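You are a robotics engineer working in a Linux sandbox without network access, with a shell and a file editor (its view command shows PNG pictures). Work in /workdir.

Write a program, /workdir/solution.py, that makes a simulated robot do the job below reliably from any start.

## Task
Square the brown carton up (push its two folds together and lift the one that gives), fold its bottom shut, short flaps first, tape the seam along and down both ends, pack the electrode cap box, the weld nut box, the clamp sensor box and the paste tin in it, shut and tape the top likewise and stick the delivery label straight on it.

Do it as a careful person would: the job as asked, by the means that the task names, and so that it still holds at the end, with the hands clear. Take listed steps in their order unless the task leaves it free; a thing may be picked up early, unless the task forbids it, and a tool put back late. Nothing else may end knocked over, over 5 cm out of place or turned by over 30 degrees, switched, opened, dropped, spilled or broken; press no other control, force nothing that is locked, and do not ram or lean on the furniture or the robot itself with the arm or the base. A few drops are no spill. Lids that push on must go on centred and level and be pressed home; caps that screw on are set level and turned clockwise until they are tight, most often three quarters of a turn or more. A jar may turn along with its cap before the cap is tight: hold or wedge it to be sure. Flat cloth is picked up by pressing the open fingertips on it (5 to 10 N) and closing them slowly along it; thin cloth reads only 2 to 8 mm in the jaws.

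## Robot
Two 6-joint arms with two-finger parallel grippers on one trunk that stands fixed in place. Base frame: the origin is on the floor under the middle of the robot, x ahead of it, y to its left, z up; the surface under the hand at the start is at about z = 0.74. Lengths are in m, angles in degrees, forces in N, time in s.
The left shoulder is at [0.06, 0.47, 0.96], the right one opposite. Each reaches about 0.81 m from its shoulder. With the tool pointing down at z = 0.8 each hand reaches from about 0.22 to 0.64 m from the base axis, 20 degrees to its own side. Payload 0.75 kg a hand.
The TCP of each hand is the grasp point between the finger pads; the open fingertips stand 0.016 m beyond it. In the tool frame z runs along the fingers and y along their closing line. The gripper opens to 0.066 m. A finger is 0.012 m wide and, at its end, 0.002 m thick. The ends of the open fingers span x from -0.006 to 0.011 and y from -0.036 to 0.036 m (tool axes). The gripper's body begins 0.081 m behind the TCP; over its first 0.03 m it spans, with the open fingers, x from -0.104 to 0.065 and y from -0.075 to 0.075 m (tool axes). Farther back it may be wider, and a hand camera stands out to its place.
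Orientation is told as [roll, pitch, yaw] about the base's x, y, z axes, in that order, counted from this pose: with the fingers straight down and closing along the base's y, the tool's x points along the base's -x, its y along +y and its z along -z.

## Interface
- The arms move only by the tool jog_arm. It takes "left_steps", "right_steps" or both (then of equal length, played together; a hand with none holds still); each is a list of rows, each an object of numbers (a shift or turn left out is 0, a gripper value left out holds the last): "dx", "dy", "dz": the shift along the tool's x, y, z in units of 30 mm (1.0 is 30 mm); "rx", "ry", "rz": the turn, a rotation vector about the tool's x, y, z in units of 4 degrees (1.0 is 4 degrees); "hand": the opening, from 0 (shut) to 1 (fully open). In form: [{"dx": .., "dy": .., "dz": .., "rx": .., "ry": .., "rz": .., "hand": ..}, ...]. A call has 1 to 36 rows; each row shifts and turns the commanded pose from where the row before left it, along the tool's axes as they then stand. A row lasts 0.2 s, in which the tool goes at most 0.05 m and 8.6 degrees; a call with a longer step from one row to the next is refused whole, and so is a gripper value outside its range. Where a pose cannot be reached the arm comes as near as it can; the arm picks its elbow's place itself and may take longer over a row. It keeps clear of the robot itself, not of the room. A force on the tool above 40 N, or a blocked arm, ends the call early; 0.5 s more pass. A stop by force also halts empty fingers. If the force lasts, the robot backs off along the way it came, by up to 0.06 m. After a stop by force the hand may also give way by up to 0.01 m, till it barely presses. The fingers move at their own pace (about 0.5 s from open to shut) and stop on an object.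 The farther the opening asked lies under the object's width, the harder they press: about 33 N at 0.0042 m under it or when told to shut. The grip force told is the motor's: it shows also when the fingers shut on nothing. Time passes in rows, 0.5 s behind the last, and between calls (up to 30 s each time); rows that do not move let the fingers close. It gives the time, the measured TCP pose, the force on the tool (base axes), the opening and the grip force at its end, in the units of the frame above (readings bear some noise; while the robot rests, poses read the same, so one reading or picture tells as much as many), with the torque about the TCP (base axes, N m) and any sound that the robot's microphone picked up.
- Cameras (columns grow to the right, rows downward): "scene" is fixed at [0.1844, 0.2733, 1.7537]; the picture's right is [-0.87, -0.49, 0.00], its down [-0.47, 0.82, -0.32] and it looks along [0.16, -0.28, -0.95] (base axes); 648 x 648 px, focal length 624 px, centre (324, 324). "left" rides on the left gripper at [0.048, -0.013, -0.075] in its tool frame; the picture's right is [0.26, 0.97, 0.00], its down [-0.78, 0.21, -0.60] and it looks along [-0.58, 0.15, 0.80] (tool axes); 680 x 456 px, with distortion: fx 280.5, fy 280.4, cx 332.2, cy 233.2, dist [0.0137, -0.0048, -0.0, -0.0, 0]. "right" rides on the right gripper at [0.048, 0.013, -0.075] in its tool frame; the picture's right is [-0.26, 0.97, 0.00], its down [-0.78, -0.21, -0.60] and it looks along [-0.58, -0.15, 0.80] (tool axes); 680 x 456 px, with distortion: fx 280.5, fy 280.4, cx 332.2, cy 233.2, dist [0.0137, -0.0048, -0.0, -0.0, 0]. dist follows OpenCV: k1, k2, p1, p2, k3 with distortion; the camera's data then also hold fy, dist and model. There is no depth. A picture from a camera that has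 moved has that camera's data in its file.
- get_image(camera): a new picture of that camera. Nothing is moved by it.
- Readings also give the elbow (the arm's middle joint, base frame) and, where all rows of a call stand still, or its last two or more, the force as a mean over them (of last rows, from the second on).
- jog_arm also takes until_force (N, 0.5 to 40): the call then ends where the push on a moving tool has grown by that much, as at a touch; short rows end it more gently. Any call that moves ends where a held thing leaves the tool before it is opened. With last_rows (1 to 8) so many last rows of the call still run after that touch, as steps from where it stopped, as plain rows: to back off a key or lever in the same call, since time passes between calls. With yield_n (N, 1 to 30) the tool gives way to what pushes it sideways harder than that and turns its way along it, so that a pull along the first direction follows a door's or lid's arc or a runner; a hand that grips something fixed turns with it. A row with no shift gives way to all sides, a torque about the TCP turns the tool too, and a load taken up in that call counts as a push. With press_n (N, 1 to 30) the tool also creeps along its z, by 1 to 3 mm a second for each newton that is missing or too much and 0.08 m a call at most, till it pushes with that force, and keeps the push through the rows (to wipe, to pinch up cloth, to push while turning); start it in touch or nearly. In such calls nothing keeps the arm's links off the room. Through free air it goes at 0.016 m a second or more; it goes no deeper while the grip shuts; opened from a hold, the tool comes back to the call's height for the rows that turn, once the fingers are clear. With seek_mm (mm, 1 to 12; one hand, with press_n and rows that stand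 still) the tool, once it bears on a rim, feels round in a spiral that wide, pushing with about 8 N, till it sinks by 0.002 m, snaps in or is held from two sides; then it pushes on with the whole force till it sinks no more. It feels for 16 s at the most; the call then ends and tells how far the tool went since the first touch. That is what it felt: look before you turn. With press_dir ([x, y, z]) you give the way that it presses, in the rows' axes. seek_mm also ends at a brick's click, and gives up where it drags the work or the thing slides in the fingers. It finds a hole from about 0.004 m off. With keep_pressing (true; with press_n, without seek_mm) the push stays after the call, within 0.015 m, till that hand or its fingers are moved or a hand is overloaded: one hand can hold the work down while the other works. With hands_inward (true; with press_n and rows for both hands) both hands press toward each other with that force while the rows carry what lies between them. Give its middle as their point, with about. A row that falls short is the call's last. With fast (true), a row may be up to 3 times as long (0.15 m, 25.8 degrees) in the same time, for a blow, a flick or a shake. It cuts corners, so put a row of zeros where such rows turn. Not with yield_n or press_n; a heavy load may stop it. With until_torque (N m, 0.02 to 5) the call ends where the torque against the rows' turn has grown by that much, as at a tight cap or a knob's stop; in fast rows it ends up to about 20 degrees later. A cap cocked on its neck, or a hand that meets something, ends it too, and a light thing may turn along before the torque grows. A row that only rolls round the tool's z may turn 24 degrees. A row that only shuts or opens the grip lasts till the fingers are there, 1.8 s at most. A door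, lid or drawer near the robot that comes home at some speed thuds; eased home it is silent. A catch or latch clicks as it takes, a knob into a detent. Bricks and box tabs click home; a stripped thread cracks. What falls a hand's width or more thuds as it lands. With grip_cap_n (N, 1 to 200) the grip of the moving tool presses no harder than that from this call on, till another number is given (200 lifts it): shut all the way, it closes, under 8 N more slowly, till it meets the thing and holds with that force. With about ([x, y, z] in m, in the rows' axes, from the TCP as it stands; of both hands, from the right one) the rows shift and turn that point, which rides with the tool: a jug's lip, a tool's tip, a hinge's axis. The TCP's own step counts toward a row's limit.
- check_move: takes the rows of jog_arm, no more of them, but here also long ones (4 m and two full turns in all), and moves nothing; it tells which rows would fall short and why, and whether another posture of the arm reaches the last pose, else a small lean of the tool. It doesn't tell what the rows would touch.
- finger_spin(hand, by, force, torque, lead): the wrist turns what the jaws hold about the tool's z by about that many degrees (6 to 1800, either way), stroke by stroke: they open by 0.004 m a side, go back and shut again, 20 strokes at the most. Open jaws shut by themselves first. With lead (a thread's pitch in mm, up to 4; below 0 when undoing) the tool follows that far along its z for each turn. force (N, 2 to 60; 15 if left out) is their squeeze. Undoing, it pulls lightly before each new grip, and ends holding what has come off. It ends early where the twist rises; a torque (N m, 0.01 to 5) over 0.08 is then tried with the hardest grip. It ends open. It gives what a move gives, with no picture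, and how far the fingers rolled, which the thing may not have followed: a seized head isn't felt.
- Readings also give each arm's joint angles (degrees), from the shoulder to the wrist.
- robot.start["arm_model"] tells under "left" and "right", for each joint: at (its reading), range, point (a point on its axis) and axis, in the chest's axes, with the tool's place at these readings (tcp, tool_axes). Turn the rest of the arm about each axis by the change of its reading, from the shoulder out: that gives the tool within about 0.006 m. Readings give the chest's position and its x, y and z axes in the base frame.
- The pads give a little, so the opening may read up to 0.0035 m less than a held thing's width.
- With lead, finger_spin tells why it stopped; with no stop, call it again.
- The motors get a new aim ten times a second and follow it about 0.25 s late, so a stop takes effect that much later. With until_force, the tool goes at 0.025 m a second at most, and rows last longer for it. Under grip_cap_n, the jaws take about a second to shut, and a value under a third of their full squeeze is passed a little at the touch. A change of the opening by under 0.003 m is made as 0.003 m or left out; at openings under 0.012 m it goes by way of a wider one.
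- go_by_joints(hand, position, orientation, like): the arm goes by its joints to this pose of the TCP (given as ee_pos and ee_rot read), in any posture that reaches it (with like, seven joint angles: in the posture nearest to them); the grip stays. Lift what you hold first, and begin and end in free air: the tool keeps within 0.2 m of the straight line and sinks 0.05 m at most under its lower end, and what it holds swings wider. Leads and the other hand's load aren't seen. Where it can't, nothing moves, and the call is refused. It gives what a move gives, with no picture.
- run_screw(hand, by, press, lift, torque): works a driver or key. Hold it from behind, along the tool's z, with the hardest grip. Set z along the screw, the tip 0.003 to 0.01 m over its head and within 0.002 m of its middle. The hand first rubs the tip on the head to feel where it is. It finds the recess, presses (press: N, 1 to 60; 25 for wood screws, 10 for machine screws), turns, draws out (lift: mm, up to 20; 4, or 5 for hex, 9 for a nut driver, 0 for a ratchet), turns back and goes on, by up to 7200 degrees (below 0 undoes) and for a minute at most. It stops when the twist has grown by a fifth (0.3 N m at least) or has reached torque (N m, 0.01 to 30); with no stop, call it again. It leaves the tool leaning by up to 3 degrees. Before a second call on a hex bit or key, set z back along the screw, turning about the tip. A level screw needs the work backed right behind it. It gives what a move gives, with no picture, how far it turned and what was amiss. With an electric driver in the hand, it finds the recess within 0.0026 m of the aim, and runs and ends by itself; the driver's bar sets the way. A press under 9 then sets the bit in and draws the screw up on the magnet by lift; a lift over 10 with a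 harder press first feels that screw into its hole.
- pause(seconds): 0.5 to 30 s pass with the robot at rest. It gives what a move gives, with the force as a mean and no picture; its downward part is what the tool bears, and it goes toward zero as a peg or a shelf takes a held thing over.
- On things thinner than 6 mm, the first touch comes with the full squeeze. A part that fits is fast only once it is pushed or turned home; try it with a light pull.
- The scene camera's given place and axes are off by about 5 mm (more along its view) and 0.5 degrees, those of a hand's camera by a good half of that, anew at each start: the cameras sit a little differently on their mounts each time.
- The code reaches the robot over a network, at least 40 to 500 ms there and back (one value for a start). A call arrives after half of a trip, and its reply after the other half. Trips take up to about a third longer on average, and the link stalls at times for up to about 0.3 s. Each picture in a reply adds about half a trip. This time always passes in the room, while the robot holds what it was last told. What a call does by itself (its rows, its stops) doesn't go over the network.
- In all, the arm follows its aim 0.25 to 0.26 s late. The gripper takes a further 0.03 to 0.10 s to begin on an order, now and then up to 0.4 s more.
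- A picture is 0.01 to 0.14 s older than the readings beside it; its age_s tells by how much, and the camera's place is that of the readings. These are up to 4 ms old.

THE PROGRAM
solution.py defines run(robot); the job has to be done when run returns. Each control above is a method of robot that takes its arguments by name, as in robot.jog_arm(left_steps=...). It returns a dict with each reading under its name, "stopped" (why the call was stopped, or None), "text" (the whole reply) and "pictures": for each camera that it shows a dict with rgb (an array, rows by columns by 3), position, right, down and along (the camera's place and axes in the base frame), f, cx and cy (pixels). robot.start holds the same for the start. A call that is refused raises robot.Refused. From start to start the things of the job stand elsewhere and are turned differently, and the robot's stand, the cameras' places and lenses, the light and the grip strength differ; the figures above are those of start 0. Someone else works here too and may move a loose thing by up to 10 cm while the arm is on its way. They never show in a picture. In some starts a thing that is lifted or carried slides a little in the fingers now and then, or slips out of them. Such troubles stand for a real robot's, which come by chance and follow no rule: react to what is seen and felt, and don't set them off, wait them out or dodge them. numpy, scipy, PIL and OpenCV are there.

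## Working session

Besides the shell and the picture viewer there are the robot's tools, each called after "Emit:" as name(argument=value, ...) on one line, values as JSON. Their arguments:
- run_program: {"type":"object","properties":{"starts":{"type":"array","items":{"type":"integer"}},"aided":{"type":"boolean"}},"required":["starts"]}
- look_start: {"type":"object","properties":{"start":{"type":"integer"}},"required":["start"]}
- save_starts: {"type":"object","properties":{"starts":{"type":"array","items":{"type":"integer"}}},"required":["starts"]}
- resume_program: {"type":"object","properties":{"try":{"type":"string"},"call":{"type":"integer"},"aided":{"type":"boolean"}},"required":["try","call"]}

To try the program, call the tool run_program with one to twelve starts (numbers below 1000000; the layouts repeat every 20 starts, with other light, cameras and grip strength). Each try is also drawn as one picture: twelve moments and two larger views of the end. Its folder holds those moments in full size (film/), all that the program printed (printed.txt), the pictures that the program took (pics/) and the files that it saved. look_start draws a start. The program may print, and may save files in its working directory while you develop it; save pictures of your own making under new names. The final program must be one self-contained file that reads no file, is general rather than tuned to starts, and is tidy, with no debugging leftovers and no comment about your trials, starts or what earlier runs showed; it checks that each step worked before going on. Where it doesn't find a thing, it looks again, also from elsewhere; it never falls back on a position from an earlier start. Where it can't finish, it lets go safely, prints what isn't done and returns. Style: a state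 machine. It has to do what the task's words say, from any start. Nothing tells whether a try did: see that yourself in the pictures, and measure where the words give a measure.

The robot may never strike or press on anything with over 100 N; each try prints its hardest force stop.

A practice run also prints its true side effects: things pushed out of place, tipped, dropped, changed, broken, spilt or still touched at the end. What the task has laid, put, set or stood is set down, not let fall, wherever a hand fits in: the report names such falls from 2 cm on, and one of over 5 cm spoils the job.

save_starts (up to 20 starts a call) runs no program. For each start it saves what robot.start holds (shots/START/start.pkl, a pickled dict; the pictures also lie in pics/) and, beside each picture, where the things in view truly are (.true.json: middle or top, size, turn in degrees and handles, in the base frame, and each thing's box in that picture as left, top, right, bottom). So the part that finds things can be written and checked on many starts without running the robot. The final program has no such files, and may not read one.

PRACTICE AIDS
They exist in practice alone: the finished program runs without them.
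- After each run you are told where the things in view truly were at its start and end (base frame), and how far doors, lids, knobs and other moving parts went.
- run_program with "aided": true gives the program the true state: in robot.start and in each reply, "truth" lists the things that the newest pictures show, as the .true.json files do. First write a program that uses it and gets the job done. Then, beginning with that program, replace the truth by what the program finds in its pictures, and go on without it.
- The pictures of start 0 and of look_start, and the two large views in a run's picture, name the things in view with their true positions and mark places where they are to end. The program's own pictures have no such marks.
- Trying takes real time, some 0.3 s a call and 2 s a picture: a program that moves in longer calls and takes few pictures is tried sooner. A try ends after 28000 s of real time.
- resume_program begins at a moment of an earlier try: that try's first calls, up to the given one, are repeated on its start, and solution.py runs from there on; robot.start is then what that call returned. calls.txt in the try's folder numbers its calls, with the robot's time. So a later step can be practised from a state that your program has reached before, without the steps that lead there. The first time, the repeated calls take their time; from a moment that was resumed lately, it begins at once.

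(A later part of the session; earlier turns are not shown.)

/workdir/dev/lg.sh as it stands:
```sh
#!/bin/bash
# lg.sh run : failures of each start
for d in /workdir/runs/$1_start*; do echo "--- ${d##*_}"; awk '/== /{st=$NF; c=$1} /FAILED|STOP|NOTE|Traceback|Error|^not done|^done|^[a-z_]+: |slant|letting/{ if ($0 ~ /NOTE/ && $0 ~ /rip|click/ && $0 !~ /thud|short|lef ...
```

Emit:
run_program(starts=[20,21,23,25,28,29,31,33,36,37,38,39], aided=true)

```text
start 20: the program ran to its end; ended at 1385 s after 566 calls; force stops 0; side effects: none; picture: runs/113_start20/film.png
truly, at the start (base frame, m): brown carton middle [0.385, -0.082, 0.742], turned -104.0 degrees; electrode cap box middle [0.302, 0.171, 0.754], turned 52.0 degrees; brown carton inside top [0.342, -0.07, 0.828], turned -104.0 degrees; weld nut box middle [0.308, 0.353, 0.759], turned 37.0 degrees; clamp sensor box middle [0.39, 0.129, 0.757], turned 82.0 degrees; paste tin middle [0.551, 0.081, 0.758], turned -179.0 degrees; delivery label middle [0.517, 0.269, 0.815], turned -55.0 degrees; brown carton left bottom flap middle [0.307, -0.025, 0.749], turned to 0.0 degrees (shut 90.0, open 0.0); label feeder middle [0.538, 0.284, 0.777], turned -55.0 degrees; brown carton front bottom flap middle [0.294, -0.058, 0.742], turned to 0.0 degrees (shut 90.0, open 0.0); brown carton left wall middle [0.394, -0.048, 0.749], turned to 2.0 degrees (shut 90.0, open 0.0); brown carton back bottom flap middle [0.252, -0.223, 0.752], turned to 0.0 degrees (shut 90.0, open 0.0); brown carton back wall middle [0.343, -0.246, 0.752], turned to 178.0 degrees (shut 90.0, open 0.0); brown carton left top flap middle [0.481, -0.07, 0.749], turned to 0.0 degrees (shut 90.0, open 0.0); brown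 carton front top flap middle [0.476, -0.105, 0.742], turned to 0.0 degrees (shut 90.0, open 0.0); brown carton back top flap middle [0.434, -0.27, 0.752], turned to 0.0 degrees (shut 90.0, open 0.0)
truly, at the end (base frame, m): brown carton middle [0.461, -0.155, 0.792], turned -74.0 degrees; delivery label middle [0.336, -0.187, 0.845], turned -165.0 degrees
truly, parts that move: brown carton left bottom flap turns from 90 (shut) to 0 (open) degrees: 0 at the start, 0 to 94.9 on the way, 89.7 at the end; brown carton front bottom flap turns from 90 (shut) to 0 (open) degrees: 0 at the start, 0 to 90.3 on the way, 90 at the end; brown carton left wall turns from 90 (shut) to 0 (open) degrees: 2 at the start, 2 to 133.2 on the way, 87.8 at the end; brown carton back bottom flap turns from 90 (shut) to 0 (open) degrees: 0 at the start, 0 to 90.3 on the way, 90 at the end; brown carton back wall turns from 90 (shut) to 0 (open) degrees: 178 at the start, 46.8 to 178 on the way, 92.2 at the end; brown carton left top flap turns from 90 (shut) to 0 (open) degrees: 0 at the start, 0 to 95.1 on the way, 89.8 at the end; brown carton front top flap turns from 90 (shut) to 0 (open) degrees: 0 at the start, -3.5 to 90.3 on the way, 90 at the end; brown carton back top flap turns from 90 (shut) to 0 (open) degrees: 0 at the start, 0 to 90.3 on the way, 90.1 at the end

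start 21: the program ran to its end; ended at 1274 s after 561 calls; force stops 0; side effects: none; picture: runs/113_start21/film.png
truly, at the start (base frame, m): brown carton middle [0.394, -0.162, 0.742], turned -103.0 degrees; electrode cap box middle [0.349, 0.219, 0.754], turned 108.0 degrees; brown carton inside top [0.351, -0.151, 0.828], turned -103.0 degrees; weld nut box middle [0.273, 0.075, 0.759], turned -127.0 degrees; clamp sensor box middle [0.444, 0.103, 0.757], turned 52.0 degrees; paste tin middle [0.52, 0.202, 0.758], turned 0.0 degrees; delivery label middle [0.577, 0.028, 0.815], turned -56.0 degrees; brown carton left bottom flap middle [0.315, -0.106, 0.749], turned to 0.0 degrees (shut 90.0, open 0.0); brown carton front bottom flap middle [0.303, -0.14, 0.742], turned to 0.0 degrees (shut 90.0, open 0.0); brown carton left wall middle [0.402, -0.127, 0.749], turned to 2.0 degrees (shut 90.0, open 0.0); brown carton left top flap middle [0.49, -0.148, 0.749], turned to 0.0 degrees (shut 90.0, open 0.0); brown carton back bottom flap middle [0.263, -0.305, 0.752], turned to 0.0 degrees (shut 90.0, open 0.0); brown carton front top flap middle [0.485, -0.183, 0.742], turned to 0.0 degrees (shut 90.0, open 0.0); brown carton back wall middle [0.354, -0.327, 0.752], turned to 178.0 degrees (shut 90.0, open 0.0); label feeder middle [0.599, 0.043, 0.777], turned -56.0 degrees; brown carton back top flap middle [0.446, -0.349, 0.752], turned to 0.0 degrees (shut 90.0, open 0.0)
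truly, at the end (base frame, m): brown carton middle [0.46, -0.175, 0.792], turned -73.0 degrees; delivery label middle [0.339, -0.215, 0.845], turned -163.0 degrees; red tape gun middle [0.452, -0.611, 0.769], turned -4.0 degrees
truly, parts that move: brown carton left bottom flap turns from 90 (shut) to 0 (open) degrees: 0 at the start, 0 to 94.9 on the way, 89.7 at the end; brown carton front bottom flap turns from 90 (shut) to 0 (open) degrees: 0 at the start, 0 to 90.3 on the way, 90 at the end; brown carton left wall turns from 90 (shut) to 0 (open) degrees: 2 at the start, 2 to 134.9 on the way, 89.4 at the end; brown carton left top flap turns from 90 (shut) to 0 (open) degrees: 0 at the start, 0 to 95.3 on the way, 89.8 at the end; brown carton back bottom flap turns from 90 (shut) to 0 (open) degrees: 0 at the start, 0 to 90.3 on the way, 90 at the end; brown carton front top flap turns from 90 (shut) to 0 (open) degrees: 0 at the start, -1 to 90.3 on the way, 90 at the end; brown carton back wall turns from 90 (shut) to 0 (open) degrees: 178 at the start, 45.1 to 178 on the way, 90.6 at the end; brown carton back top flap turns from 90 (shut) to 0 (open) degrees: 0 at the start, -1.5 to 90.3 on the way, 90 at the end

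start 23: the program ran to its end; ended at 942 s after 449 calls; force stops 0; side effects: none; picture: runs/113_start23/film.png
truly, at the start (base frame, m): brown carton middle [0.498, -0.149, 0.742], turned -102.0 degrees; electrode cap box middle [0.34, 0.07, 0.754], turned -29.0 degrees; brown carton inside top [0.455, -0.139, 0.828], turned -102.0 degrees; weld nut box middle [0.461, 0.052, 0.759], turned 93.0 degrees; clamp sensor box middle [0.491, 0.183, 0.757], turned -98.0 degrees; paste tin middle [0.407, 0.206, 0.758], turned 131.0 degrees; delivery label middle [0.65, 0.08, 0.815], turned -78.0 degrees; brown carton front bottom flap middle [0.406, -0.129, 0.742], turned to 0.0 degrees (shut 90.0, open 0.0); brown carton left bottom flap middle [0.418, -0.095, 0.749], turned to 0.0 degrees (shut 90.0, open 0.0); brown carton back bottom flap middle [0.37, -0.295, 0.752], turned to 0.0 degrees (shut 90.0, open 0.0); brown carton left wall middle [0.506, -0.114, 0.749], turned to 2.0 degrees (shut 90.0, open 0.0); brown carton back wall middle [0.462, -0.315, 0.752], turned to 178.0 degrees (shut 90.0, open 0.0); brown carton left top flap middle [0.593, -0.133, 0.749], turned to 0.0 degrees (shut 90.0, open 0.0); brown carton front top flap middle [0.59, -0.169, 0.742], turned to 0.0 degrees (shut 90.0, open 0.0); brown carton back top flap middle [0.554, -0.335, 0.752], turned to 0.0 degrees (shut 90.0, open 0.0); label feeder middle [0.676, 0.085, 0.777], turned -78.0 degrees
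truly, at the end (base frame, m): brown carton middle [0.465, -0.173, 0.792], turned -73.0 degrees; electrode cap box middle [0.44, -0.239, 0.761], turned -74.0 degrees; brown carton inside top [0.382, -0.199, 0.748], turned -73.0 degrees; weld nut box middle [0.315, 0.276, 0.759], turned 0.0 degrees; clamp sensor box middle [0.324, -0.166, 0.764], turned 106.0 degrees; paste tin middle [0.357, -0.262, 0.766], turned 119.0 degrees; delivery label middle [0.65, 0.08, 0.815], turned -78.0 degrees
truly, parts that move: brown carton front bottom flap turns from 90 (shut) to 0 (open) degrees: 0 at the start, 0 to 90.3 on the way, 90 at the end; brown carton left bottom flap turns from 90 (shut) to 0 (open) degrees: 0 at the start, 0 to 96.9 on the way, 89.7 at the end; brown carton back bottom flap turns from 90 (shut) to 0 (open) degrees: 0 at the start, -1 to 90.3 on the way, 90 at the end; brown carton left wall turns from 90 (shut) to 0 (open) degrees: 2 at the start, 2 to 134.2 on the way, 89.1 at the end; brown carton back wall turns from 90 (shut) to 0 (open) degrees: 178 at the start, 45.8 to 178 on the way, 90.9 at the end; brown carton left top flap turns from 90 (shut) to 0 (open) degrees: 0 at the start, 0 to 0 on the way, 0 at the end; brown carton front top flap turns from 90 (shut) to 0 (open) degrees: 0 at the start, -1.3 to 2.9 on the way, -0.8 at the end; brown carton back top flap turns from 90 (shut) to 0 (open) degrees: 0 at the start, -2 to 2.2 on the way, -1.1 at the end

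start 25: the program ran to its end; ended at 1076 s after 518 calls; force stops 0; side effects: none; picture: runs/113_start25/film.png
truly, at the start (base frame, m): brown carton middle [0.385, -0.215, 0.742], turned -90.0 degrees; electrode cap box middle [0.3, -0.025, 0.754], turned -2.0 degrees; brown carton inside top [0.34, -0.215, 0.828], turned -90.0 degrees; weld nut box middle [0.356, 0.17, 0.759], turned 100.0 degrees; clamp sensor box middle [0.428, 0.061, 0.757], turned -50.0 degrees; paste tin middle [0.451, 0.16, 0.758], turned 171.0 degrees; delivery label middle [0.55, 0.025, 0.815], turned -90.0 degrees; brown carton left wall middle [0.385, -0.18, 0.749], turned to 2.0 degrees (shut 90.0, open 0.0); brown carton left top flap middle [0.475, -0.18, 0.749], turned to 0.0 degrees (shut 90.0, open 0.0); brown carton front top flap middle [0.479, -0.215, 0.742], turned to 0.0 degrees (shut 90.0, open 0.0); brown carton left bottom flap middle [0.295, -0.18, 0.749], turned to 0.0 degrees (shut 90.0, open 0.0); brown carton back wall middle [0.385, -0.385, 0.752], turned to 178.0 degrees (shut 90.0, open 0.0); brown carton front bottom flap middle [0.291, -0.215, 0.742], turned to 0.0 degrees (shut 90.0, open 0.0); brown carton back top flap middle [0.479, -0.385, 0.752], turned to 0.0 degrees (shut 90.0, open 0.0); brown carton back bottom flap middle [0.291, -0.385, 0.752], turned to 0.0 degrees (shut 90.0, open 0.0); label feeder middle [0.576, 0.025, 0.777], turned -90.0 degrees
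truly, at the end (base frame, m): brown carton middle [0.483, -0.162, 0.792], turned -73.0 degrees; electrode cap box middle [0.457, -0.232, 0.761], turned 105.0 degrees; brown carton inside top [0.4, -0.188, 0.748], turned -73.0 degrees; weld nut box middle [0.428, -0.123, 0.766], turned 106.0 degrees; clamp sensor box middle [0.345, -0.15, 0.764], turned 105.0 degrees; paste tin middle [0.377, -0.252, 0.766], turned 158.0 degrees; delivery label middle [0.55, 0.025, 0.815], turned -90.0 degrees; red tape gun middle [0.444, -0.641, 0.769], turned 0.0 degrees
truly, parts that move: brown carton left wall turns from 90 (shut) to 0 (open) degrees: 2 at the start, 2 to 134.1 on the way, 87.7 at the end; brown carton left top flap turns from 90 (shut) to 0 (open) degrees: 0 at the start, 0 to 0 on the way, -0 at the end; brown carton front top flap turns from 90 (shut) to 0 (open) degrees: 0 at the start, -2.1 to 4.4 on the way, -0.9 at the end; brown carton left bottom flap turns from 90 (shut) to 0 (open) degrees: 0 at the start, 0 to 95 on the way, 89.7 at the end; brown carton back wall turns from 90 (shut) to 0 (open) degrees: 178 at the start, 45.9 to 178 on the way, 92.3 at the end; brown carton front bottom flap turns from 90 (shut) to 0 (open) degrees: 0 at the start, 0 to 90.3 on the way, 90 at the end; brown carton back top flap turns from 90 (shut) to 0 (open) degrees: 0 at the start, 0 to 2.9 on the way, 1.1 at the end; brown carton back bottom flap turns from 90 (shut) to 0 (open) degrees: 0 at the start, -1.4 to 90.3 on the way, 90 at the end

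start 28: the program ran to its end; ended at 1186 s after 541 calls; force stops 0; side effects: spares label is still touched; picture: runs/113_start28/film.png
truly, at the start (base frame, m): brown carton middle [0.458, -0.188, 0.742], turned -84.0 degrees; electrode cap box middle [0.464, 0.016, 0.754], turned 10.0 degrees; brown carton inside top [0.413, -0.192, 0.828], turned -84.0 degrees; weld nut box middle [0.34, 0.216, 0.759], turned -165.0 degrees; clamp sensor box middle [0.403, 0.118, 0.757], turned -150.0 degrees; paste tin middle [0.544, 0.246, 0.758], turned -74.0 degrees; delivery label middle [0.615, 0.034, 0.815], turned -69.0 degrees; brown carton left bottom flap middle [0.365, -0.161, 0.749], turned to 0.0 degrees (shut 90.0, open 0.0); brown carton front bottom flap middle [0.364, -0.197, 0.742], turned to 0.0 degrees (shut 90.0, open 0.0); brown carton left wall middle [0.454, -0.153, 0.749], turned to 2.0 degrees (shut 90.0, open 0.0); brown carton left top flap middle [0.544, -0.144, 0.749], turned to 0.0 degrees (shut 90.0, open 0.0); brown carton front top flap middle [0.551, -0.178, 0.742], turned to 0.0 degrees (shut 90.0, open 0.0); brown carton back bottom flap middle [0.381, -0.366, 0.752], turned to 0.0 degrees (shut 90.0, open 0.0); brown carton back wall middle [0.474, -0.357, 0.752], turned to 178.0 degrees (shut 90.0, open 0.0); label feeder middle [0.639, 0.044, 0.777], turned -69.0 degrees; brown carton back top flap middle [0.568, -0.347, 0.752], turned to 0.0 degrees (shut 90.0, open 0.0)
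truly, at the end (base frame, m): brown carton middle [0.467, -0.14, 0.792], turned -75.0 degrees; delivery label middle [0.173, 0.633, 1.033], turned 55.0 degrees
truly, parts that move: brown carton left bottom flap turns from 90 (shut) to 0 (open) degrees: 0 at the start, 0 to 95.4 on the way, 89.7 at the end; brown carton front bottom flap turns from 90 (shut) to 0 (open) degrees: 0 at the start, 0 to 90.3 on the way, 90 at the end; brown carton left wall turns from 90 (shut) to 0 (open) degrees: 2 at the start, 2 to 133.3 on the way, 87.8 at the end; brown carton left top flap turns from 90 (shut) to 0 (open) degrees: 0 at the start, 0 to 95.5 on the way, 89.9 at the end; brown carton front top flap turns from 90 (shut) to 0 (open) degrees: 0 at the start, -3.5 to 90.3 on the way, 90.2 at the end; brown carton back bottom flap turns from 90 (shut) to 0 (open) degrees: 0 at the start, 0 to 90.3 on the way, 90 at the end; brown carton back wall turns from 90 (shut) to 0 (open) degrees: 178 at the start, 46.7 to 178 on the way, 92.2 at the end; brown carton back top flap turns from 90 (shut) to 0 (open) degrees: 0 at the start, -1.6 to 90.3 on the way, 90.1 at the end

start 29: the program ran to its end; ended at 1338 s after 636 calls; force stops 0; side effects: none; picture: runs/113_start29/film.png
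truly, at the start (base frame, m): brown carton middle [0.385, -0.203, 0.742], turned -92.0 degrees; electrode cap box middle [0.274, 0.037, 0.754], turned -26.0 degrees; brown carton inside top [0.341, -0.202, 0.828], turned -92.0 degrees; weld nut box middle [0.239, 0.182, 0.759], turned -127.0 degrees; clamp sensor box middle [0.401, 0.079, 0.757], turned -89.0 degrees; paste tin middle [0.406, 0.241, 0.758], turned 11.0 degrees; delivery label middle [0.552, 0.03, 0.815], turned -75.0 degrees; brown carton left bottom flap middle [0.297, -0.165, 0.749], turned to 0.0 degrees (shut 90.0, open 0.0); brown carton left wall middle [0.387, -0.168, 0.749], turned to 2.0 degrees (shut 90.0, open 0.0); brown carton front bottom flap middle [0.292, -0.2, 0.742], turned to 0.0 degrees (shut 90.0, open 0.0); brown carton left top flap middle [0.476, -0.171, 0.749], turned to 0.0 degrees (shut 90.0, open 0.0); brown carton front top flap middle [0.479, -0.206, 0.742], turned to 0.0 degrees (shut 90.0, open 0.0); brown carton back bottom flap middle [0.286, -0.37, 0.752], turned to 0.0 degrees (shut 90.0, open 0.0); brown carton back wall middle [0.38, -0.373, 0.752], turned to 178.0 degrees (shut 90.0, open 0.0); brown carton back top flap middle [0.474, -0.376, 0.752], turned to 0.0 degrees (shut 90.0, open 0.0); label feeder middle [0.577, 0.037, 0.777], turned -75.0 degrees
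truly, at the end (base frame, m): brown carton middle [0.47, -0.175, 0.792], turned -75.0 degrees; delivery label middle [0.347, -0.213, 0.845], turned -164.0 degrees; red tape gun middle [0.445, -0.604, 0.769], turned -7.0 degrees
truly, parts that move: brown carton left bottom flap turns from 90 (shut) to 0 (open) degrees: 0 at the start, 0 to 95.2 on the way, 89.7 at the end; brown carton left wall turns from 90 (shut) to 0 (open) degrees: 2 at the start, 2 to 134.5 on the way, 87.9 at the end; brown carton front bottom flap turns from 90 (shut) to 0 (open) degrees: 0 at the start, 0 to 90.3 on the way, 90 at the end; brown carton left top flap turns from 90 (shut) to 0 (open) degrees: 0 at the start, 0 to 94.8 on the way, 89.8 at the end; brown carton front top flap turns from 90 (shut) to 0 (open) degrees: 0 at the start, -2.3 to 90.3 on the way, 90 at the end; brown carton back bottom flap turns from 90 (shut) to 0 (open) degrees: 0 at the start, 0 to 90.3 on the way, 90 at the end; brown carton back wall turns from 90 (shut) to 0 (open) degrees: 178 at the start, 45.5 to 178 on the way, 92.1 at the end; brown carton back top flap turns from 90 (shut) to 0 (open) degrees: 0 at the start, -2.2 to 90.3 on the way, 90 at the end

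start 31: the program ran to its end; ended at 1322 s after 627 calls; force stops 0; side effects: none; picture: runs/113_start31/film.png
truly, at the start (base frame, m): brown carton middle [0.351, -0.153, 0.742], turned -99.0 degrees; electrode cap box middle [0.249, 0.062, 0.754], turned -1.0 degrees; brown carton inside top [0.307, -0.146, 0.828], turned -99.0 degrees; weld nut box middle [0.237, 0.143, 0.759], turned 21.0 degrees; clamp sensor box middle [0.391, 0.113, 0.757], turned 60.0 degrees; paste tin middle [0.281, 0.288, 0.758], turned -52.0 degrees; delivery label middle [0.539, 0.081, 0.815], turned -82.0 degrees; leaflet middle [0.606, -0.225, 0.873], turned -89.0 degrees; brown carton back top flap middle [0.416, -0.336, 0.752], turned to 0.0 degrees (shut 90.0, open 0.0); brown carton front top flap middle [0.444, -0.169, 0.742], turned to 0.0 degrees (shut 90.0, open 0.0); label feeder middle [0.565, 0.084, 0.777], turned -82.0 degrees; brown carton left top flap middle [0.446, -0.134, 0.749], turned to 0.0 degrees (shut 90.0, open 0.0); brown carton back wall middle [0.323, -0.321, 0.752], turned to 178.0 degrees (shut 90.0, open 0.0); brown carton left wall middle [0.357, -0.119, 0.749], turned to 2.0 degrees (shut 90.0, open 0.0); brown carton right top flap middle [0.406, -0.37, 0.745], turned to -0.0 degrees (shut 90.0, open 0.0); brown carton right wall middle [0.317, -0.356, 0.745], turned to 2.0 degrees (shut 90.0, open 0.0)
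truly, at the end (base frame, m): brown carton middle [0.286, -0.236, 0.876], turned -75.0 degrees; electrode cap box middle [0.249, 0.062, 0.754], turned -1.0 degrees; brown carton inside top [0.37, -0.213, 0.921], turned -75.0 degrees; weld nut box middle [0.237, 0.143, 0.759], turned 21.0 degrees; clamp sensor box middle [0.36, 0.2, 0.757], turned 0.0 degrees; paste tin middle [0.281, 0.288, 0.758], turned -52.0 degrees; delivery label middle [0.539, 0.081, 0.815], turned -82.0 degrees; red tape gun middle [0.431, -0.552, 0.769], turned 3.0 degrees; brown carton right wall middle [0.403, -0.333, 0.876], turned to 88.2 degrees (shut 90.0, open 0.0); brown carton right bottom flap middle [0.393, -0.291, 0.923], turned to 89.9 degrees (shut 90.0, open 0.0)
truly, parts that move: brown carton back top flap turns from 90 (shut) to 0 (open) degrees: 0 at the start, -4.5 to 2.5 on the way, 1.9 at the end; brown carton front top flap turns from 90 (shut) to 0 (open) degrees: 0 at the start, -1.8 to 5.7 on the way, -0.7 at the end; brown carton left top flap turns from 90 (shut) to 0 (open) degrees: 0 at the start, 0 to 0 on the way, 0 at the end; brown carton back wall turns from 90 (shut) to 0 (open) degrees: 178 at the start, 45.9 to 178 on the way, 91.8 at the end; brown carton left wall turns from 90 (shut) to 0 (open) degrees: 2 at the start, 2 to 134.1 on the way, 88.2 at the end; brown carton right top flap turns from 90 (shut) to 0 (open) degrees: -0 at the start, -0 to -0 on the way, -0 at the end; brown carton right wall turns from 90 (shut) to 0 (open) degrees: 2 at the start, 2 to 134.1 on the way, 88.2 at the end; brown carton back bottom flap turns from 90 (shut) to 0 (open) degrees: 0 at the start, 0 to 90.3 on the way, 90.1 at the end

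start 33: the program ran to its end; ended at 1017 s after 496 calls; force stops 0; side effects: none; picture: runs/113_start33/film.png
truly, at the start (base frame, m): brown carton middle [0.313, -0.124, 0.742], turned -74.0 degrees; electrode cap box middle [0.307, 0.05, 0.754], turned 8.0 degrees; brown carton inside top [0.27, -0.136, 0.828], turned -74.0 degrees; weld nut box middle [0.282, 0.168, 0.759], turned 39.0 degrees; clamp sensor box middle [0.43, 0.094, 0.757], turned -162.0 degrees; paste tin middle [0.392, 0.299, 0.758], turned 145.0 degrees; delivery label middle [0.56, 0.185, 0.815], turned -104.0 degrees; brown carton left wall middle [0.303, -0.09, 0.749], turned to 2.0 degrees (shut 90.0, open 0.0); brown carton left top flap middle [0.39, -0.065, 0.749], turned to 0.0 degrees (shut 90.0, open 0.0); brown carton front top flap middle [0.403, -0.098, 0.742], turned to 0.0 degrees (shut 90.0, open 0.0); brown carton left bottom flap middle [0.217, -0.115, 0.749], turned to 0.0 degrees (shut 90.0, open 0.0); brown carton front bottom flap middle [0.223, -0.15, 0.742], turned to 0.0 degrees (shut 90.0, open 0.0); brown carton back wall middle [0.36, -0.287, 0.752], turned to 178.0 degrees (shut 90.0, open 0.0); brown carton back top flap middle [0.45, -0.261, 0.752], turned to 0.0 degrees (shut 90.0, open 0.0); brown carton back bottom flap middle [0.269, -0.313, 0.752], turned to 0.0 degrees (shut 90.0, open 0.0); label feeder middle [0.585, 0.179, 0.777], turned -104.0 degrees
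truly, at the end (base frame, m): brown carton middle [0.471, -0.149, 0.792], turned -73.0 degrees; electrode cap box middle [0.448, -0.215, 0.761], turned 106.0 degrees; brown carton inside top [0.388, -0.174, 0.748], turned -73.0 degrees; weld nut box middle [0.417, -0.113, 0.766], turned -72.0 degrees; clamp sensor box middle [0.332, -0.14, 0.764], turned 106.0 degrees; paste tin middle [0.392, 0.299, 0.758], turned 145.0 degrees; delivery label middle [0.56, 0.185, 0.815], turned -104.0 degrees; red tape gun middle [0.388, -0.537, 0.769], turned 17.0 degrees
truly, parts that move: brown carton left wall turns from 90 (shut) to 0 (open) degrees: 2 at the start, 2 to 135 on the way, 87.9 at the end; brown carton left top flap turns from 90 (shut) to 0 (open) degrees: 0 at the start, 0 to 0 on the way, -0 at the end; brown carton front top flap turns from 90 (shut) to 0 (open) degrees: 0 at the start, -2.5 to 7.5 on the way, -0.9 at the end; brown carton left bottom flap turns from 90 (shut) to 0 (open) degrees: 0 at the start, 0 to 96.4 on the way, 89.8 at the end; brown carton front bottom flap turns from 90 (shut) to 0 (open) degrees: 0 at the start, 0 to 90.3 on the way, 90.1 at the end; brown carton back wall turns from 90 (shut) to 0 (open) degrees: 178 at the start, 45 to 178 on the way, 92.1 at the end; brown carton back top flap turns from 90 (shut) to 0 (open) degrees: 0 at the start, 0 to 1.6 on the way, 1 at the end; brown carton back bottom flap turns from 90 (shut) to 0 (open) degrees: 0 at the start, -0.6 to 90.3 on the way, 90 at the end

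start 36: the program ran to its end; ended at 1444 s after 646 calls; force stops 0; side effects: none; picture: runs/113_start36/film.png
truly, at the start (base frame, m): brown carton middle [0.435, -0.115, 0.742], turned -90.0 degrees; electrode cap box middle [0.378, 0.264, 0.754], turned -141.0 degrees; brown carton inside top [0.39, -0.115, 0.828], turned -90.0 degrees; weld nut box middle [0.355, 0.16, 0.759], turned 4.0 degrees; clamp sensor box middle [0.478, 0.042, 0.757], turned 0.0 degrees; paste tin middle [0.506, 0.219, 0.758], turned -153.0 degrees; delivery label middle [0.6, 0.125, 0.815], turned -90.0 degrees; brown carton left bottom flap middle [0.345, -0.08, 0.749], turned to 0.0 degrees (shut 90.0, open 0.0); brown carton front bottom flap middle [0.341, -0.115, 0.742], turned to 0.0 degrees (shut 90.0, open 0.0); brown carton left wall middle [0.435, -0.08, 0.749], turned to 2.0 degrees (shut 90.0, open 0.0); brown carton back bottom flap middle [0.341, -0.285, 0.752], turned to 0.0 degrees (shut 90.0, open 0.0); brown carton left top flap middle [0.525, -0.08, 0.749], turned to 0.0 degrees (shut 90.0, open 0.0); brown carton back wall middle [0.435, -0.285, 0.752], turned to 178.0 degrees (shut 90.0, open 0.0); brown carton front top flap middle [0.529, -0.115, 0.742], turned to 0.0 degrees (shut 90.0, open 0.0); brown carton back top flap middle [0.529, -0.285, 0.752], turned to 0.0 degrees (shut 90.0, open 0.0); label feeder middle [0.626, 0.125, 0.777], turned -90.0 degrees
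truly, at the end (base frame, m): brown carton middle [0.464, -0.165, 0.792], turned -74.0 degrees; delivery label middle [0.343, -0.198, 0.845], turned -164.0 degrees
truly, parts that move: brown carton left bottom flap turns from 90 (shut) to 0 (open) degrees: 0 at the start, 0 to 96.3 on the way, 89.7 at the end; brown carton front bottom flap turns from 90 (shut) to 0 (open) degrees: 0 at the start, 0 to 90.3 on the way, 90 at the end; brown carton left wall turns from 90 (shut) to 0 (open) degrees: 2 at the start, 2 to 134.3 on the way, 89.3 at the end; brown carton back bottom flap turns from 90 (shut) to 0 (open) degrees: 0 at the start, 0 to 90.3 on the way, 90 at the end; brown carton left top flap turns from 90 (shut) to 0 (open) degrees: 0 at the start, 0 to 95.4 on the way, 89.9 at the end; brown carton back wall turns from 90 (shut) to 0 (open) degrees: 178 at the start, 45.7 to 178 on the way, 90.7 at the end; brown carton front top flap turns from 90 (shut) to 0 (open) degrees: 0 at the start, -1 to 90.3 on the way, 90 at the end; brown carton back top flap turns from 90 (shut) to 0 (open) degrees: 0 at the start, -2 to 90.3 on the way, 90.2 at the end

start 37: the program ran to its end; ended at 1186 s after 573 calls; force stops 0; side effects: none; picture: runs/113_start37/film.png
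truly, at the start (base frame, m): electrode cap box middle [0.258, 0.098, 0.754], turned 6.0 degrees; brown carton inside top [0.25, -0.075, 0.828], turned -82.0 degrees; weld nut box middle [0.287, 0.274, 0.759], turned 175.0 degrees; clamp sensor box middle [0.422, 0.157, 0.757], turned -178.0 degrees; paste tin middle [0.39, 0.275, 0.758], turned 35.0 degrees; delivery label middle [0.555, 0.176, 0.815], turned -110.0 degrees; brown carton left top flap middle [0.378, -0.02, 0.749], turned to 0.0 degrees (shut 90.0, open 0.0); brown carton left wall middle [0.289, -0.033, 0.749], turned to 2.0 degrees (shut 90.0, open 0.0); brown carton front top flap middle [0.387, -0.054, 0.742], turned to 0.0 degrees (shut 90.0, open 0.0); brown carton left bottom flap middle [0.2, -0.046, 0.749], turned to 0.0 degrees (shut 90.0, open 0.0); brown carton front bottom flap middle [0.201, -0.082, 0.742], turned to 0.0 degrees (shut 90.0, open 0.0); brown carton back top flap middle [0.411, -0.223, 0.752], turned to 0.0 degrees (shut 90.0, open 0.0); brown carton back wall middle [0.318, -0.236, 0.752], turned to 178.0 degrees (shut 90.0, open 0.0); brown carton back bottom flap middle [0.226, -0.25, 0.752], turned to 0.0 degrees (shut 90.0, open 0.0); label feeder middle [0.579, 0.167, 0.777], turned -110.0 degrees; red tape gun middle [0.37, -0.437, 0.769], turned 20.0 degrees
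truly, at the end (base frame, m): brown carton middle [0.466, -0.172, 0.792], turned -74.0 degrees; delivery label middle [0.342, -0.21, 0.845], turned -164.0 degrees; red tape gun middle [0.373, -0.437, 0.769], turned 19.0 degrees
truly, parts that move: brown carton left top flap turns from 90 (shut) to 0 (open) degrees: 0 at the start, 0 to 95.3 on the way, 89.8 at the end; brown carton left wall turns from 90 (shut) to 0 (open) degrees: 2 at the start, 2 to 132.9 on the way, 87.7 at the end; brown carton front top flap turns from 90 (shut) to 0 (open) degrees: 0 at the start, -3.9 to 90.3 on the way, 90.1 at the end; brown carton left bottom flap turns from 90 (shut) to 0 (open) degrees: 0 at the start, 0 to 95.3 on the way, 89.7 at the end; brown carton front bottom flap turns from 90 (shut) to 0 (open) degrees: 0 at the start, 0 to 90.3 on the way, 90 at the end; brown carton back top flap turns from 90 (shut) to 0 (open) degrees: 0 at the start, -1.2 to 90.3 on the way, 90.1 at the end; brown carton back wall turns from 90 (shut) to 0 (open) degrees: 178 at the start, 47.1 to 178 on the way, 92.3 at the end; brown carton back bottom flap turns from 90 (shut) to 0 (open) degrees: 0 at the start, 0 to 90.3 on the way, 90 at the end

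start 38: the program ran to its end; ended at 1204 s after 553 calls; force stops 0; side effects: none; picture: runs/113_start38/film.png
truly, at the start (base frame, m): brown carton middle [0.352, -0.162, 0.742], turned -76.0 degrees; electrode cap box middle [0.294, 0.062, 0.754], turned 75.0 degrees; brown carton inside top [0.308, -0.173, 0.828], turned -76.0 degrees; weld nut box middle [0.509, 0.236, 0.759], turned 89.0 degrees; clamp sensor box middle [0.399, 0.203, 0.757], turned -66.0 degrees; paste tin middle [0.295, 0.308, 0.758], turned 145.0 degrees; delivery label middle [0.513, 0.118, 0.815], turned -96.0 degrees; brown carton left wall middle [0.343, -0.128, 0.749], turned to 2.0 degrees (shut 90.0, open 0.0); brown carton left bottom flap middle [0.256, -0.151, 0.749], turned to 0.0 degrees (shut 90.0, open 0.0); brown carton front bottom flap middle [0.261, -0.186, 0.742], turned to 0.0 degrees (shut 90.0, open 0.0); brown carton left top flap middle [0.43, -0.106, 0.749], turned to 0.0 degrees (shut 90.0, open 0.0); brown carton front top flap middle [0.442, -0.139, 0.742], turned to 0.0 degrees (shut 90.0, open 0.0); brown carton back wall middle [0.394, -0.327, 0.752], turned to 178.0 degrees (shut 90.0, open 0.0); brown carton back bottom flap middle [0.303, -0.35, 0.752], turned to 0.0 degrees (shut 90.0, open 0.0); brown carton back top flap middle [0.485, -0.303, 0.752], turned to 0.0 degrees (shut 90.0, open 0.0); label feeder middle [0.539, 0.115, 0.777], turned -96.0 degrees
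truly, at the end (base frame, m): brown carton middle [0.471, -0.161, 0.792], turned -76.0 degrees; delivery label middle [0.346, -0.194, 0.845], turned -167.0 degrees; red tape gun middle [0.427, -0.514, 0.769], turned 6.0 degrees
truly, parts that move: brown carton left wall turns from 90 (shut) to 0 (open) degrees: 2 at the start, 2 to 132.4 on the way, 87.8 at the end; brown carton left bottom flap turns from 90 (shut) to 0 (open) degrees: 0 at the start, 0 to 94.9 on the way, 89.7 at the end; brown carton front bottom flap turns from 90 (shut) to 0 (open) degrees: 0 at the start, 0 to 90.3 on the way, 90 at the end; brown carton left top flap turns from 90 (shut) to 0 (open) degrees: 0 at the start, 0 to 95 on the way, 89.8 at the end; brown carton front top flap turns from 90 (shut) to 0 (open) degrees: 0 at the start, -2.8 to 90.3 on the way, 90 at the end; brown carton back wall turns from 90 (shut) to 0 (open) degrees: 178 at the start, 47.6 to 178 on the way, 92.2 at the end; brown carton back bottom flap turns from 90 (shut) to 0 (open) degrees: 0 at the start, 0 to 90.3 on the way, 90 at the end; brown carton back top flap turns from 90 (shut) to 0 (open) degrees: 0 at the start, 0 to 90.3 on the way, 90 at the end

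start 39: the program ran to its end; ended at 1271 s after 563 calls; force stops 0; side effects: none; picture: runs/113_start39/film.png
truly, at the start (base frame, m): brown carton middle [0.347, -0.16, 0.742], turned -65.0 degrees; electrode cap box middle [0.28, 0.045, 0.754], turned 0.0 degrees; brown carton inside top [0.307, -0.179, 0.828], turned -65.0 degrees; weld nut box middle [0.268, 0.162, 0.759], turned 14.0 degrees; clamp sensor box middle [0.426, 0.054, 0.757], turned -13.0 degrees; paste tin middle [0.327, 0.31, 0.758], turned 33.0 degrees; delivery label middle [0.46, 0.214, 0.815], turned -73.0 degrees; label feeder middle [0.485, 0.221, 0.777], turned -73.0 degrees; brown carton left wall middle [0.332, -0.128, 0.749], turned to 2.0 degrees (shut 90.0, open 0.0); brown carton left bottom flap middle [0.251, -0.166, 0.749], turned to 0.0 degrees (shut 90.0, open 0.0); brown carton front bottom flap middle [0.262, -0.199, 0.742], turned to 0.0 degrees (shut 90.0, open 0.0); brown carton left top flap middle [0.414, -0.09, 0.749], turned to 0.0 degrees (shut 90.0, open 0.0); brown carton front top flap middle [0.432, -0.12, 0.742], turned to 0.0 degrees (shut 90.0, open 0.0); brown carton back wall middle [0.42, -0.313, 0.752], turned to 178.0 degrees (shut 90.0, open 0.0); brown carton back bottom flap middle [0.335, -0.353, 0.752], turned to 0.0 degrees (shut 90.0, open 0.0); brown carton back top flap middle [0.504, -0.273, 0.752], turned to 0.0 degrees (shut 90.0, open 0.0)
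truly, at the end (base frame, m): brown carton middle [0.476, -0.169, 0.792], turned -73.0 degrees; electrode cap box middle [0.403, 0.362, 0.754], turned 90.0 degrees; brown carton inside top [0.393, -0.193, 0.748], turned -73.0 degrees; weld nut box middle [0.421, -0.131, 0.766], turned -72.0 degrees; clamp sensor box middle [0.338, -0.158, 0.764], turned 104.0 degrees; paste tin middle [0.277, -0.01, 0.758], turned 34.0 degrees; delivery label middle [0.46, 0.214, 0.815], turned -73.0 degrees; red tape gun middle [0.375, -0.554, 0.769], turned -3.0 degrees
truly, parts that move: brown carton left wall turns from 90 (shut) to 0 (open) degrees: 2 at the start, 2 to 133.4 on the way, 87.8 at the end; brown carton left bottom flap turns from 90 (shut) to 0 (open) degrees: 0 at the start, 0 to 95.1 on the way, 89.7 at the end; brown carton front bottom flap turns from 90 (shut) to 0 (open) degrees: 0 at the start, 0 to 90.3 on the way, 90 at the end; brown carton left top flap turns from 90 (shut) to 0 (open) degrees: 0 at the start, 0 to 0 on the way, 0 at the end; brown carton front top flap turns from 90 (shut) to 0 (open) degrees: 0 at the start, -2.1 to 1 on the way, -0.9 at the end; brown carton back wall turns from 90 (shut) to 0 (open) degrees: 178 at the start, 46.6 to 178 on the way, 92.2 at the end; brown carton back bottom flap turns from 90 (shut) to 0 (open) degrees: 0 at the start, -1.4 to 90.3 on the way, 90 at the end; brown carton back top flap turns from 90 (shut) to 0 (open) degrees: 0 at the start, -0.9 to 2.6 on the way, 0.1 at the end
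```

```bash
cd /workdir; dev/lg.sh 113 150 9 | grep -v "held thing left\|slant"
```

```text
--- start20
tape    NOTE #225 t544 heard: snap
tape    NOTE #498 t1197 heard: snap
withdraw done
--- start21
square    FAILED #69 the fold does not give ['square']
tape    NOTE #221 t492 heard: snap
tape    NOTE #493 t1076 heard: snap
withdraw done
--- start23
square    FAILED #84 the fold does not give ['square']
tape    NOTE #248 t550 heard: snap
pack    NOTE #400 t876 right hand out of reach, approached as far as the arm can: row 22 (row 22: the arm would meet the robot's body; short by 0.014 m and
pack    FAILED #401 the right arm has not got where it was to go ['pack', 'look_for', 'look_round', 'watch', 'with_room', '<lambda>', 'aim', 'travel']
pack    FAILED #408 the right hand cannot get at its work ['pack', 'move_item', 'take', 'approach_item', 'approach', 'enter', 'enter']
pack    FAILED #413 the right hand cannot get at its work ['pack', 'move_item', 'take', 'approach_item', 'approach', 'enter', 'enter']
pack    FAILED #418 the right hand cannot get at its work ['pack', 'move_item', 'take', 'approach_item', 'approach', 'enter', 'enter']
pack    FAILED #423 the right hand cannot get at its work ['pack', 'move_item', 'take', 'approach_item', 'approach', 'enter', 'enter']
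pack    FAILED #428 the right hand cannot get at its work ['pack', 'move_item', 'take', 'approach_item', 'approach', 'enter', 'enter']
--- start25
tape    NOTE #240 t516 heard: snap
pack    FAILED #319 the left hand has missed the weld nut box ['pack', 'move_item', 'take']
pack    FAILED #377 the weld nut box is not in the carton ['pack']
pack    FAILED #488 the left hand cannot get at its work ['pack', 'move_item', 'take', 'approach_item', 'approach', 'enter', 'enter']
--- start28
tape    NOTE #213 t480 heard: snap
tape    NOTE #484 t1060 heard: snap
lay_label    FAILED #517 the left hand cannot get at its work ['lay_label', 'enter', 'enter']
lay_label    FAILED #520 the left hand cannot get at its work ['lay_label', 'enter', 'enter']
lay_label    FAILED #522 the left hand cannot get at its work ['lay_label', 'enter', 'enter']
lay_label    FAILED #524 the left hand cannot get at its work ['lay_label', 'enter', 'enter']
lay_label    FAILED #526 the left hand cannot get at its work ['lay_label', 'enter', 'enter']
--- start29
tape    NOTE #223 t460 heard: snap
check_tape hold_shut: there is no tape on the left end
tape    NOTE #295 t598 heard: snap
tape    NOTE #566 t1160 heard: snap
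--- start31
tape    NOTE #220 t472 heard: snap
check_tape hold_shut: there is no tape on the left end
tape    NOTE #293 t624 heard: snap
check_tape hold_shut: there is no tape on the left end
tape    NOTE #366 t773 heard: snap
check_tape hold_shut: there is no tape on the left end
tape    NOTE #439 t924 heard: snap
--- start33
stand square: the carton has sprung back
tape    NOTE #283 t595 heard: snap
pack    FAILED #449 the electrode cap box is not to be seen ['pack', 'look_for', 'look_round']
pack    FAILED #454 the right hand cannot get at its work ['pack', 'move_item', 'take', 'approach_item', 'approach', 'enter', 'enter']
pack    FAILED #459 the right hand cannot get at its work ['pack', 'move_item', 'take', 'approach_item', 'approach', 'enter', 'enter']
pack    FAILED #464 the right hand cannot get at its work ['pack', 'move_item', 'take', 'approach_item', 'approach', 'enter', 'enter']
pack    FAILED #469 the right hand cannot get at its work ['pack', 'move_item', 'take', 'approach_item', 'approach', 'enter', 'enter']
pack    FAILED #474 the right hand cannot get at its work ['pack', 'move_item', 'take', 'approach_item', 'approach', 'enter', 'enter']
withdraw not done: pack the electrode cap box, pack the paste tin, shut and tape the top, stick the label on straight
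--- start36
tape    NOTE #236 t531 heard: snap
tape    NOTE #500 t1099 heard: snap
tape    NOTE #511 t1130 heard: snap
check_tape hold_shut: there is no tape on the seam
tape    NOTE #582 t1274 heard: snap
withdraw done
--- start37
tape    NOTE #224 t466 heard: snap
tape    NOTE #505 t1021 heard: snap
withdraw done
--- start38
tape    NOTE #210 t457 heard: snap
tape    NOTE #484 t1027 heard: snap
withdraw done
--- start39
tape    NOTE #255 t572 heard: snap
check_tape hold_shut: there is no tape on the left end
seat_gun    log find_grip AttributeError("'NoneType' object has no attribute 'p'")
seat_gun    FAILED #315 the tape gun is not to be seen in the hand ['seat_gun', 'see_grip']
tape    NOTE #372 t838 heard: snap
pack    FAILED #509 the right hand has missed the paste tin ['pack', 'take']
pack    FAILED #521 the right hand cannot get at its work ['pack', 'take', 'approach_item', 'approach', 'enter', 'enter']
```

```bash
cd /workdir; f(){ sed -n "/^#$2 /,/^#$3 /p" runs/113_start$1/log.txt | grep -v "^[a-z_]*: " | cut -c1-${4:-130}; }; grep "== pack" runs/113_start23/log.txt | cut -d' ' -f1 | tr '\n' ' '; sed -n '/#3[78][0-9] .*== pack/,/FAILED #408/p' runs/113_start23/log.txt | grep -v "^[a-z_]*: " | cut -c1-130 | tail -22; echo ------; sed -n '/== turn_over/,/FAILED #488/p' runs/113_start25/log.txt | grep -v "^[a-z_]*: \|carton ok\|==" | cut -c1-110
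```

```text
#277 #317 #357 #401 #408 #413 #418 #423 ------
   #260 enter l 0.1 0 r 0.0 -180
    #269 f (401,-191,17.2) z792 sp87.7 b[90,90,90,90] [5,-10,-9] [-9,1,6]
   #274 enter l 0.6 P[0,0,7][0,0,0]
   #277 t605 item ok clamp (281,121,90.0) | [280,122,757] -90.0
   #280 enter l 1.0 P[265,45,757][180,0,180]
   #291 enter r 1.0 P[0,0,7][0,0,0]
   #294 t642 item ok clamp (263,48,-0.4) | [263,48,757] 180.0
   #297 enter r 0.4 (270,5)
   #309 t675 item ok clamp (342,-153,-75.7) | [345,-150,764] 105.0
   #314 enter l 1.0 P[0,0,9][0,0,0]
   #317 t692 item ok weld  (357,168,100.1) | [356,170,759] 100.0
   FAILED #319 the left hand has missed the weld nut box ['pack', 'move_item', 'take']
   #327 enter l 1.0 P[0,0,9][0,0,180]
   #330 t712 item ok weld  (385,122,100.0) | [384,124,759] 100.0
   #330 enter l 0.1 P[0,0,9][15,25,180]
   #333 t715 item ok weld  (385,122,100.1) | [384,124,759] 100.0
   #336 enter l 0.9 P[250,45,759][180,0,0]
   #347 enter r 0.8 P[0,0,9][0,0,180]
   #350 t754 item ok weld  (251,50,176.0) | [251,51,759] 176.0
   #353 enter r 0.5 (90,5)
   #364 t786 item NO weld  (422,-132,108.3) | [428,-123,766] 106.0
   #367 t789 item NO weld  (422,-132,108.3) | [428,-123,766] 106.0
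   #372 t800 item NO weld  (422,-132,108.3) | [428,-123,766] 106.0
   #377 t810 item ok weld  (608,64,89.9) | [428,-123,766] 106.0
   FAILED #377 the weld nut box is not in the carton ['pack']
   #382 enter l 1.0 P[0,0,8][0,0,0]
   #385 t823 item ok paste (452,158,0.0) | [451,160,758] 171.0
   #388 enter l 1.0 P[265,45,758][180,0,180]
   #399 enter r 1.0 P[0,0,8][0,0,120]
   #402 t860 item ok paste (264,50,0.0) | [264,49,758] 171.0
   #405 enter r 0.5 (330,5)
   #417 t892 item ok paste (374,-253,-14.2) | [377,-251,766] 158.0
   #422 enter l 1.0 P[0,0,10][0,0,0]
   #425 t906 item ok elect (280,243,30.3) | [278,245,754] 31.0
   STOP #428 t914 stopped in row 8 (left hand): the held thing left the tool; the commanded pose is now the me
   NOTE #428 t914 stopped in row 8 (left hand): the held thing left the tool; the commanded pose is now the me
   FAILED #428 stopped in row 8 (left hand): the held thing left the tool; the commanded pose is now the measu
   #433 t918 item NO elect (281,245,30.1) | [276,250,754] 27.0
   #437 t927 item NO elect (281,245,30.1) | [276,250,754] 27.0
   #443 t938 item ok elect (278,249,27.0) | [276,250,754] 27.0
   #448 enter l 1.0 P[0,0,10][0,-20,180]
   #451 t955 item ok elect (278,249,27.1) | [276,250,754] 27.0
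   #454 enter l 1.0 P[250,45,754][180,0,180]
   #464 enter r 0.7 P[0,0,10][0,0,0]
   #467 t990 item ok elect (250,48,0.4) | [249,49,754] 1.0
   #470 enter r 0.5 (90,5)
   #483 t1025 item ok elect (458,-234,104.7) | [457,-232,761] 105.0
   #488 enter l -inf None
   FAILED #488 the left hand cannot get at its work ['pack', 'move_item', 'take', 'approach_item', 'approach',
```

```bash
cd /workdir; sed -n '/#4[12][0-9] .*== pack/,/FAILED #454/p' runs/113_start33/log.txt | grep -v "^[a-z_]*: \|carton ok" | cut -c1-110 | tail -16; echo -----; sed -n '/#4[89][0-9] .*== pack/,/FAILED #521/p' runs/113_start39/log.txt | grep -v "^[a-z_]*: \|carton ok" | cut -c1-110 | tail -20;  sed -n '/FAILED #521/,$p' runs/113_start39/log.txt | grep "enter\|FAILED" | head -5 | cut -c1-120; echo ----; sed -n '/== peel_label/,/FAILED #520/p' runs/113_start28/log.txt | cut -c1-170
```

```text
-----
#481 t1085 cpu43 pic180 == pack
   #486 enter l 1.0 P[0,0,8][0,0,0]
   #489 t1103 item ok paste (323,310,0.0) | [327,310,758] 33.0
   #492 enter l 1.0 P[265,45,758][180,0,180]
   #503 enter r 1.0 P[0,0,8][0,0,120]
   #507 t1149 item ok paste (266,48,0.0) | [268,48,758] 33.0
   FAILED #509 the right hand has missed the paste tin ['pack', 'take']
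#509 t1155 cpu46 pic187 == recover
#512 t1160 cpu46 pic187 == pack
   #518 enter r 0.9 P[0,0,8][0,0,120]
   #521 t1186 item ok paste (508,212,0.0) | [277,-10,758] 34.0
   #521 enter r -inf None
   FAILED #521 the right hand cannot get at its work ['pack', 'take', 'approach_item', 'approach', 'enter', 'e
   FAILED #521 the right hand cannot get at its work ['pack', 'take', 'approach_item', 'approach', 'enter', 'enter']
   #526 enter l -1.5 P[0,0,8][-15,0,150]
   FAILED #526 the left hand cannot get at its work ['pack', 'move_item', 'take', 'approach_item', 'approach', 'enter', 
   #531 enter l -1.5 P[0,0,8][-15,0,150]
   FAILED #531 the left hand cannot get at its work ['pack', 'move_item', 'take', 'approach_item', 'approach', 'enter', 
----
#504 t1099 cpu42 pic181 == peel_label
   #504 enter l 0.4 28
   #509 t1106 label ok (624,34,21.4) | [615,34,815] -69.0
#512 t1115 cpu43 pic183 == lay_label
   #512 enter l 0.4 35
   label in hand [-0.006  0.003  0.64   8.916  0.828] [0.873 1.   ]
   #517 t1130 carton ok (390,-166,15.0) sp93 [87,84,82,83] | (384,-166,14.8) z792 sp87.8 b[90,90,90,90] t[90,90,90,90]
   #517 enter l -0.0 35
   FAILED #517 the left hand cannot get at its work ['lay_label', 'enter', 'enter']
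lay_label: the left hand cannot get at its work
#517 t1130 cpu43 pic185 == recover
#520 t1135 cpu43 pic185 == lay_label
   #520 enter l -0.0 35
   FAILED #520 the left hand cannot get at its work ['lay_label', 'enter', 'enter']
```

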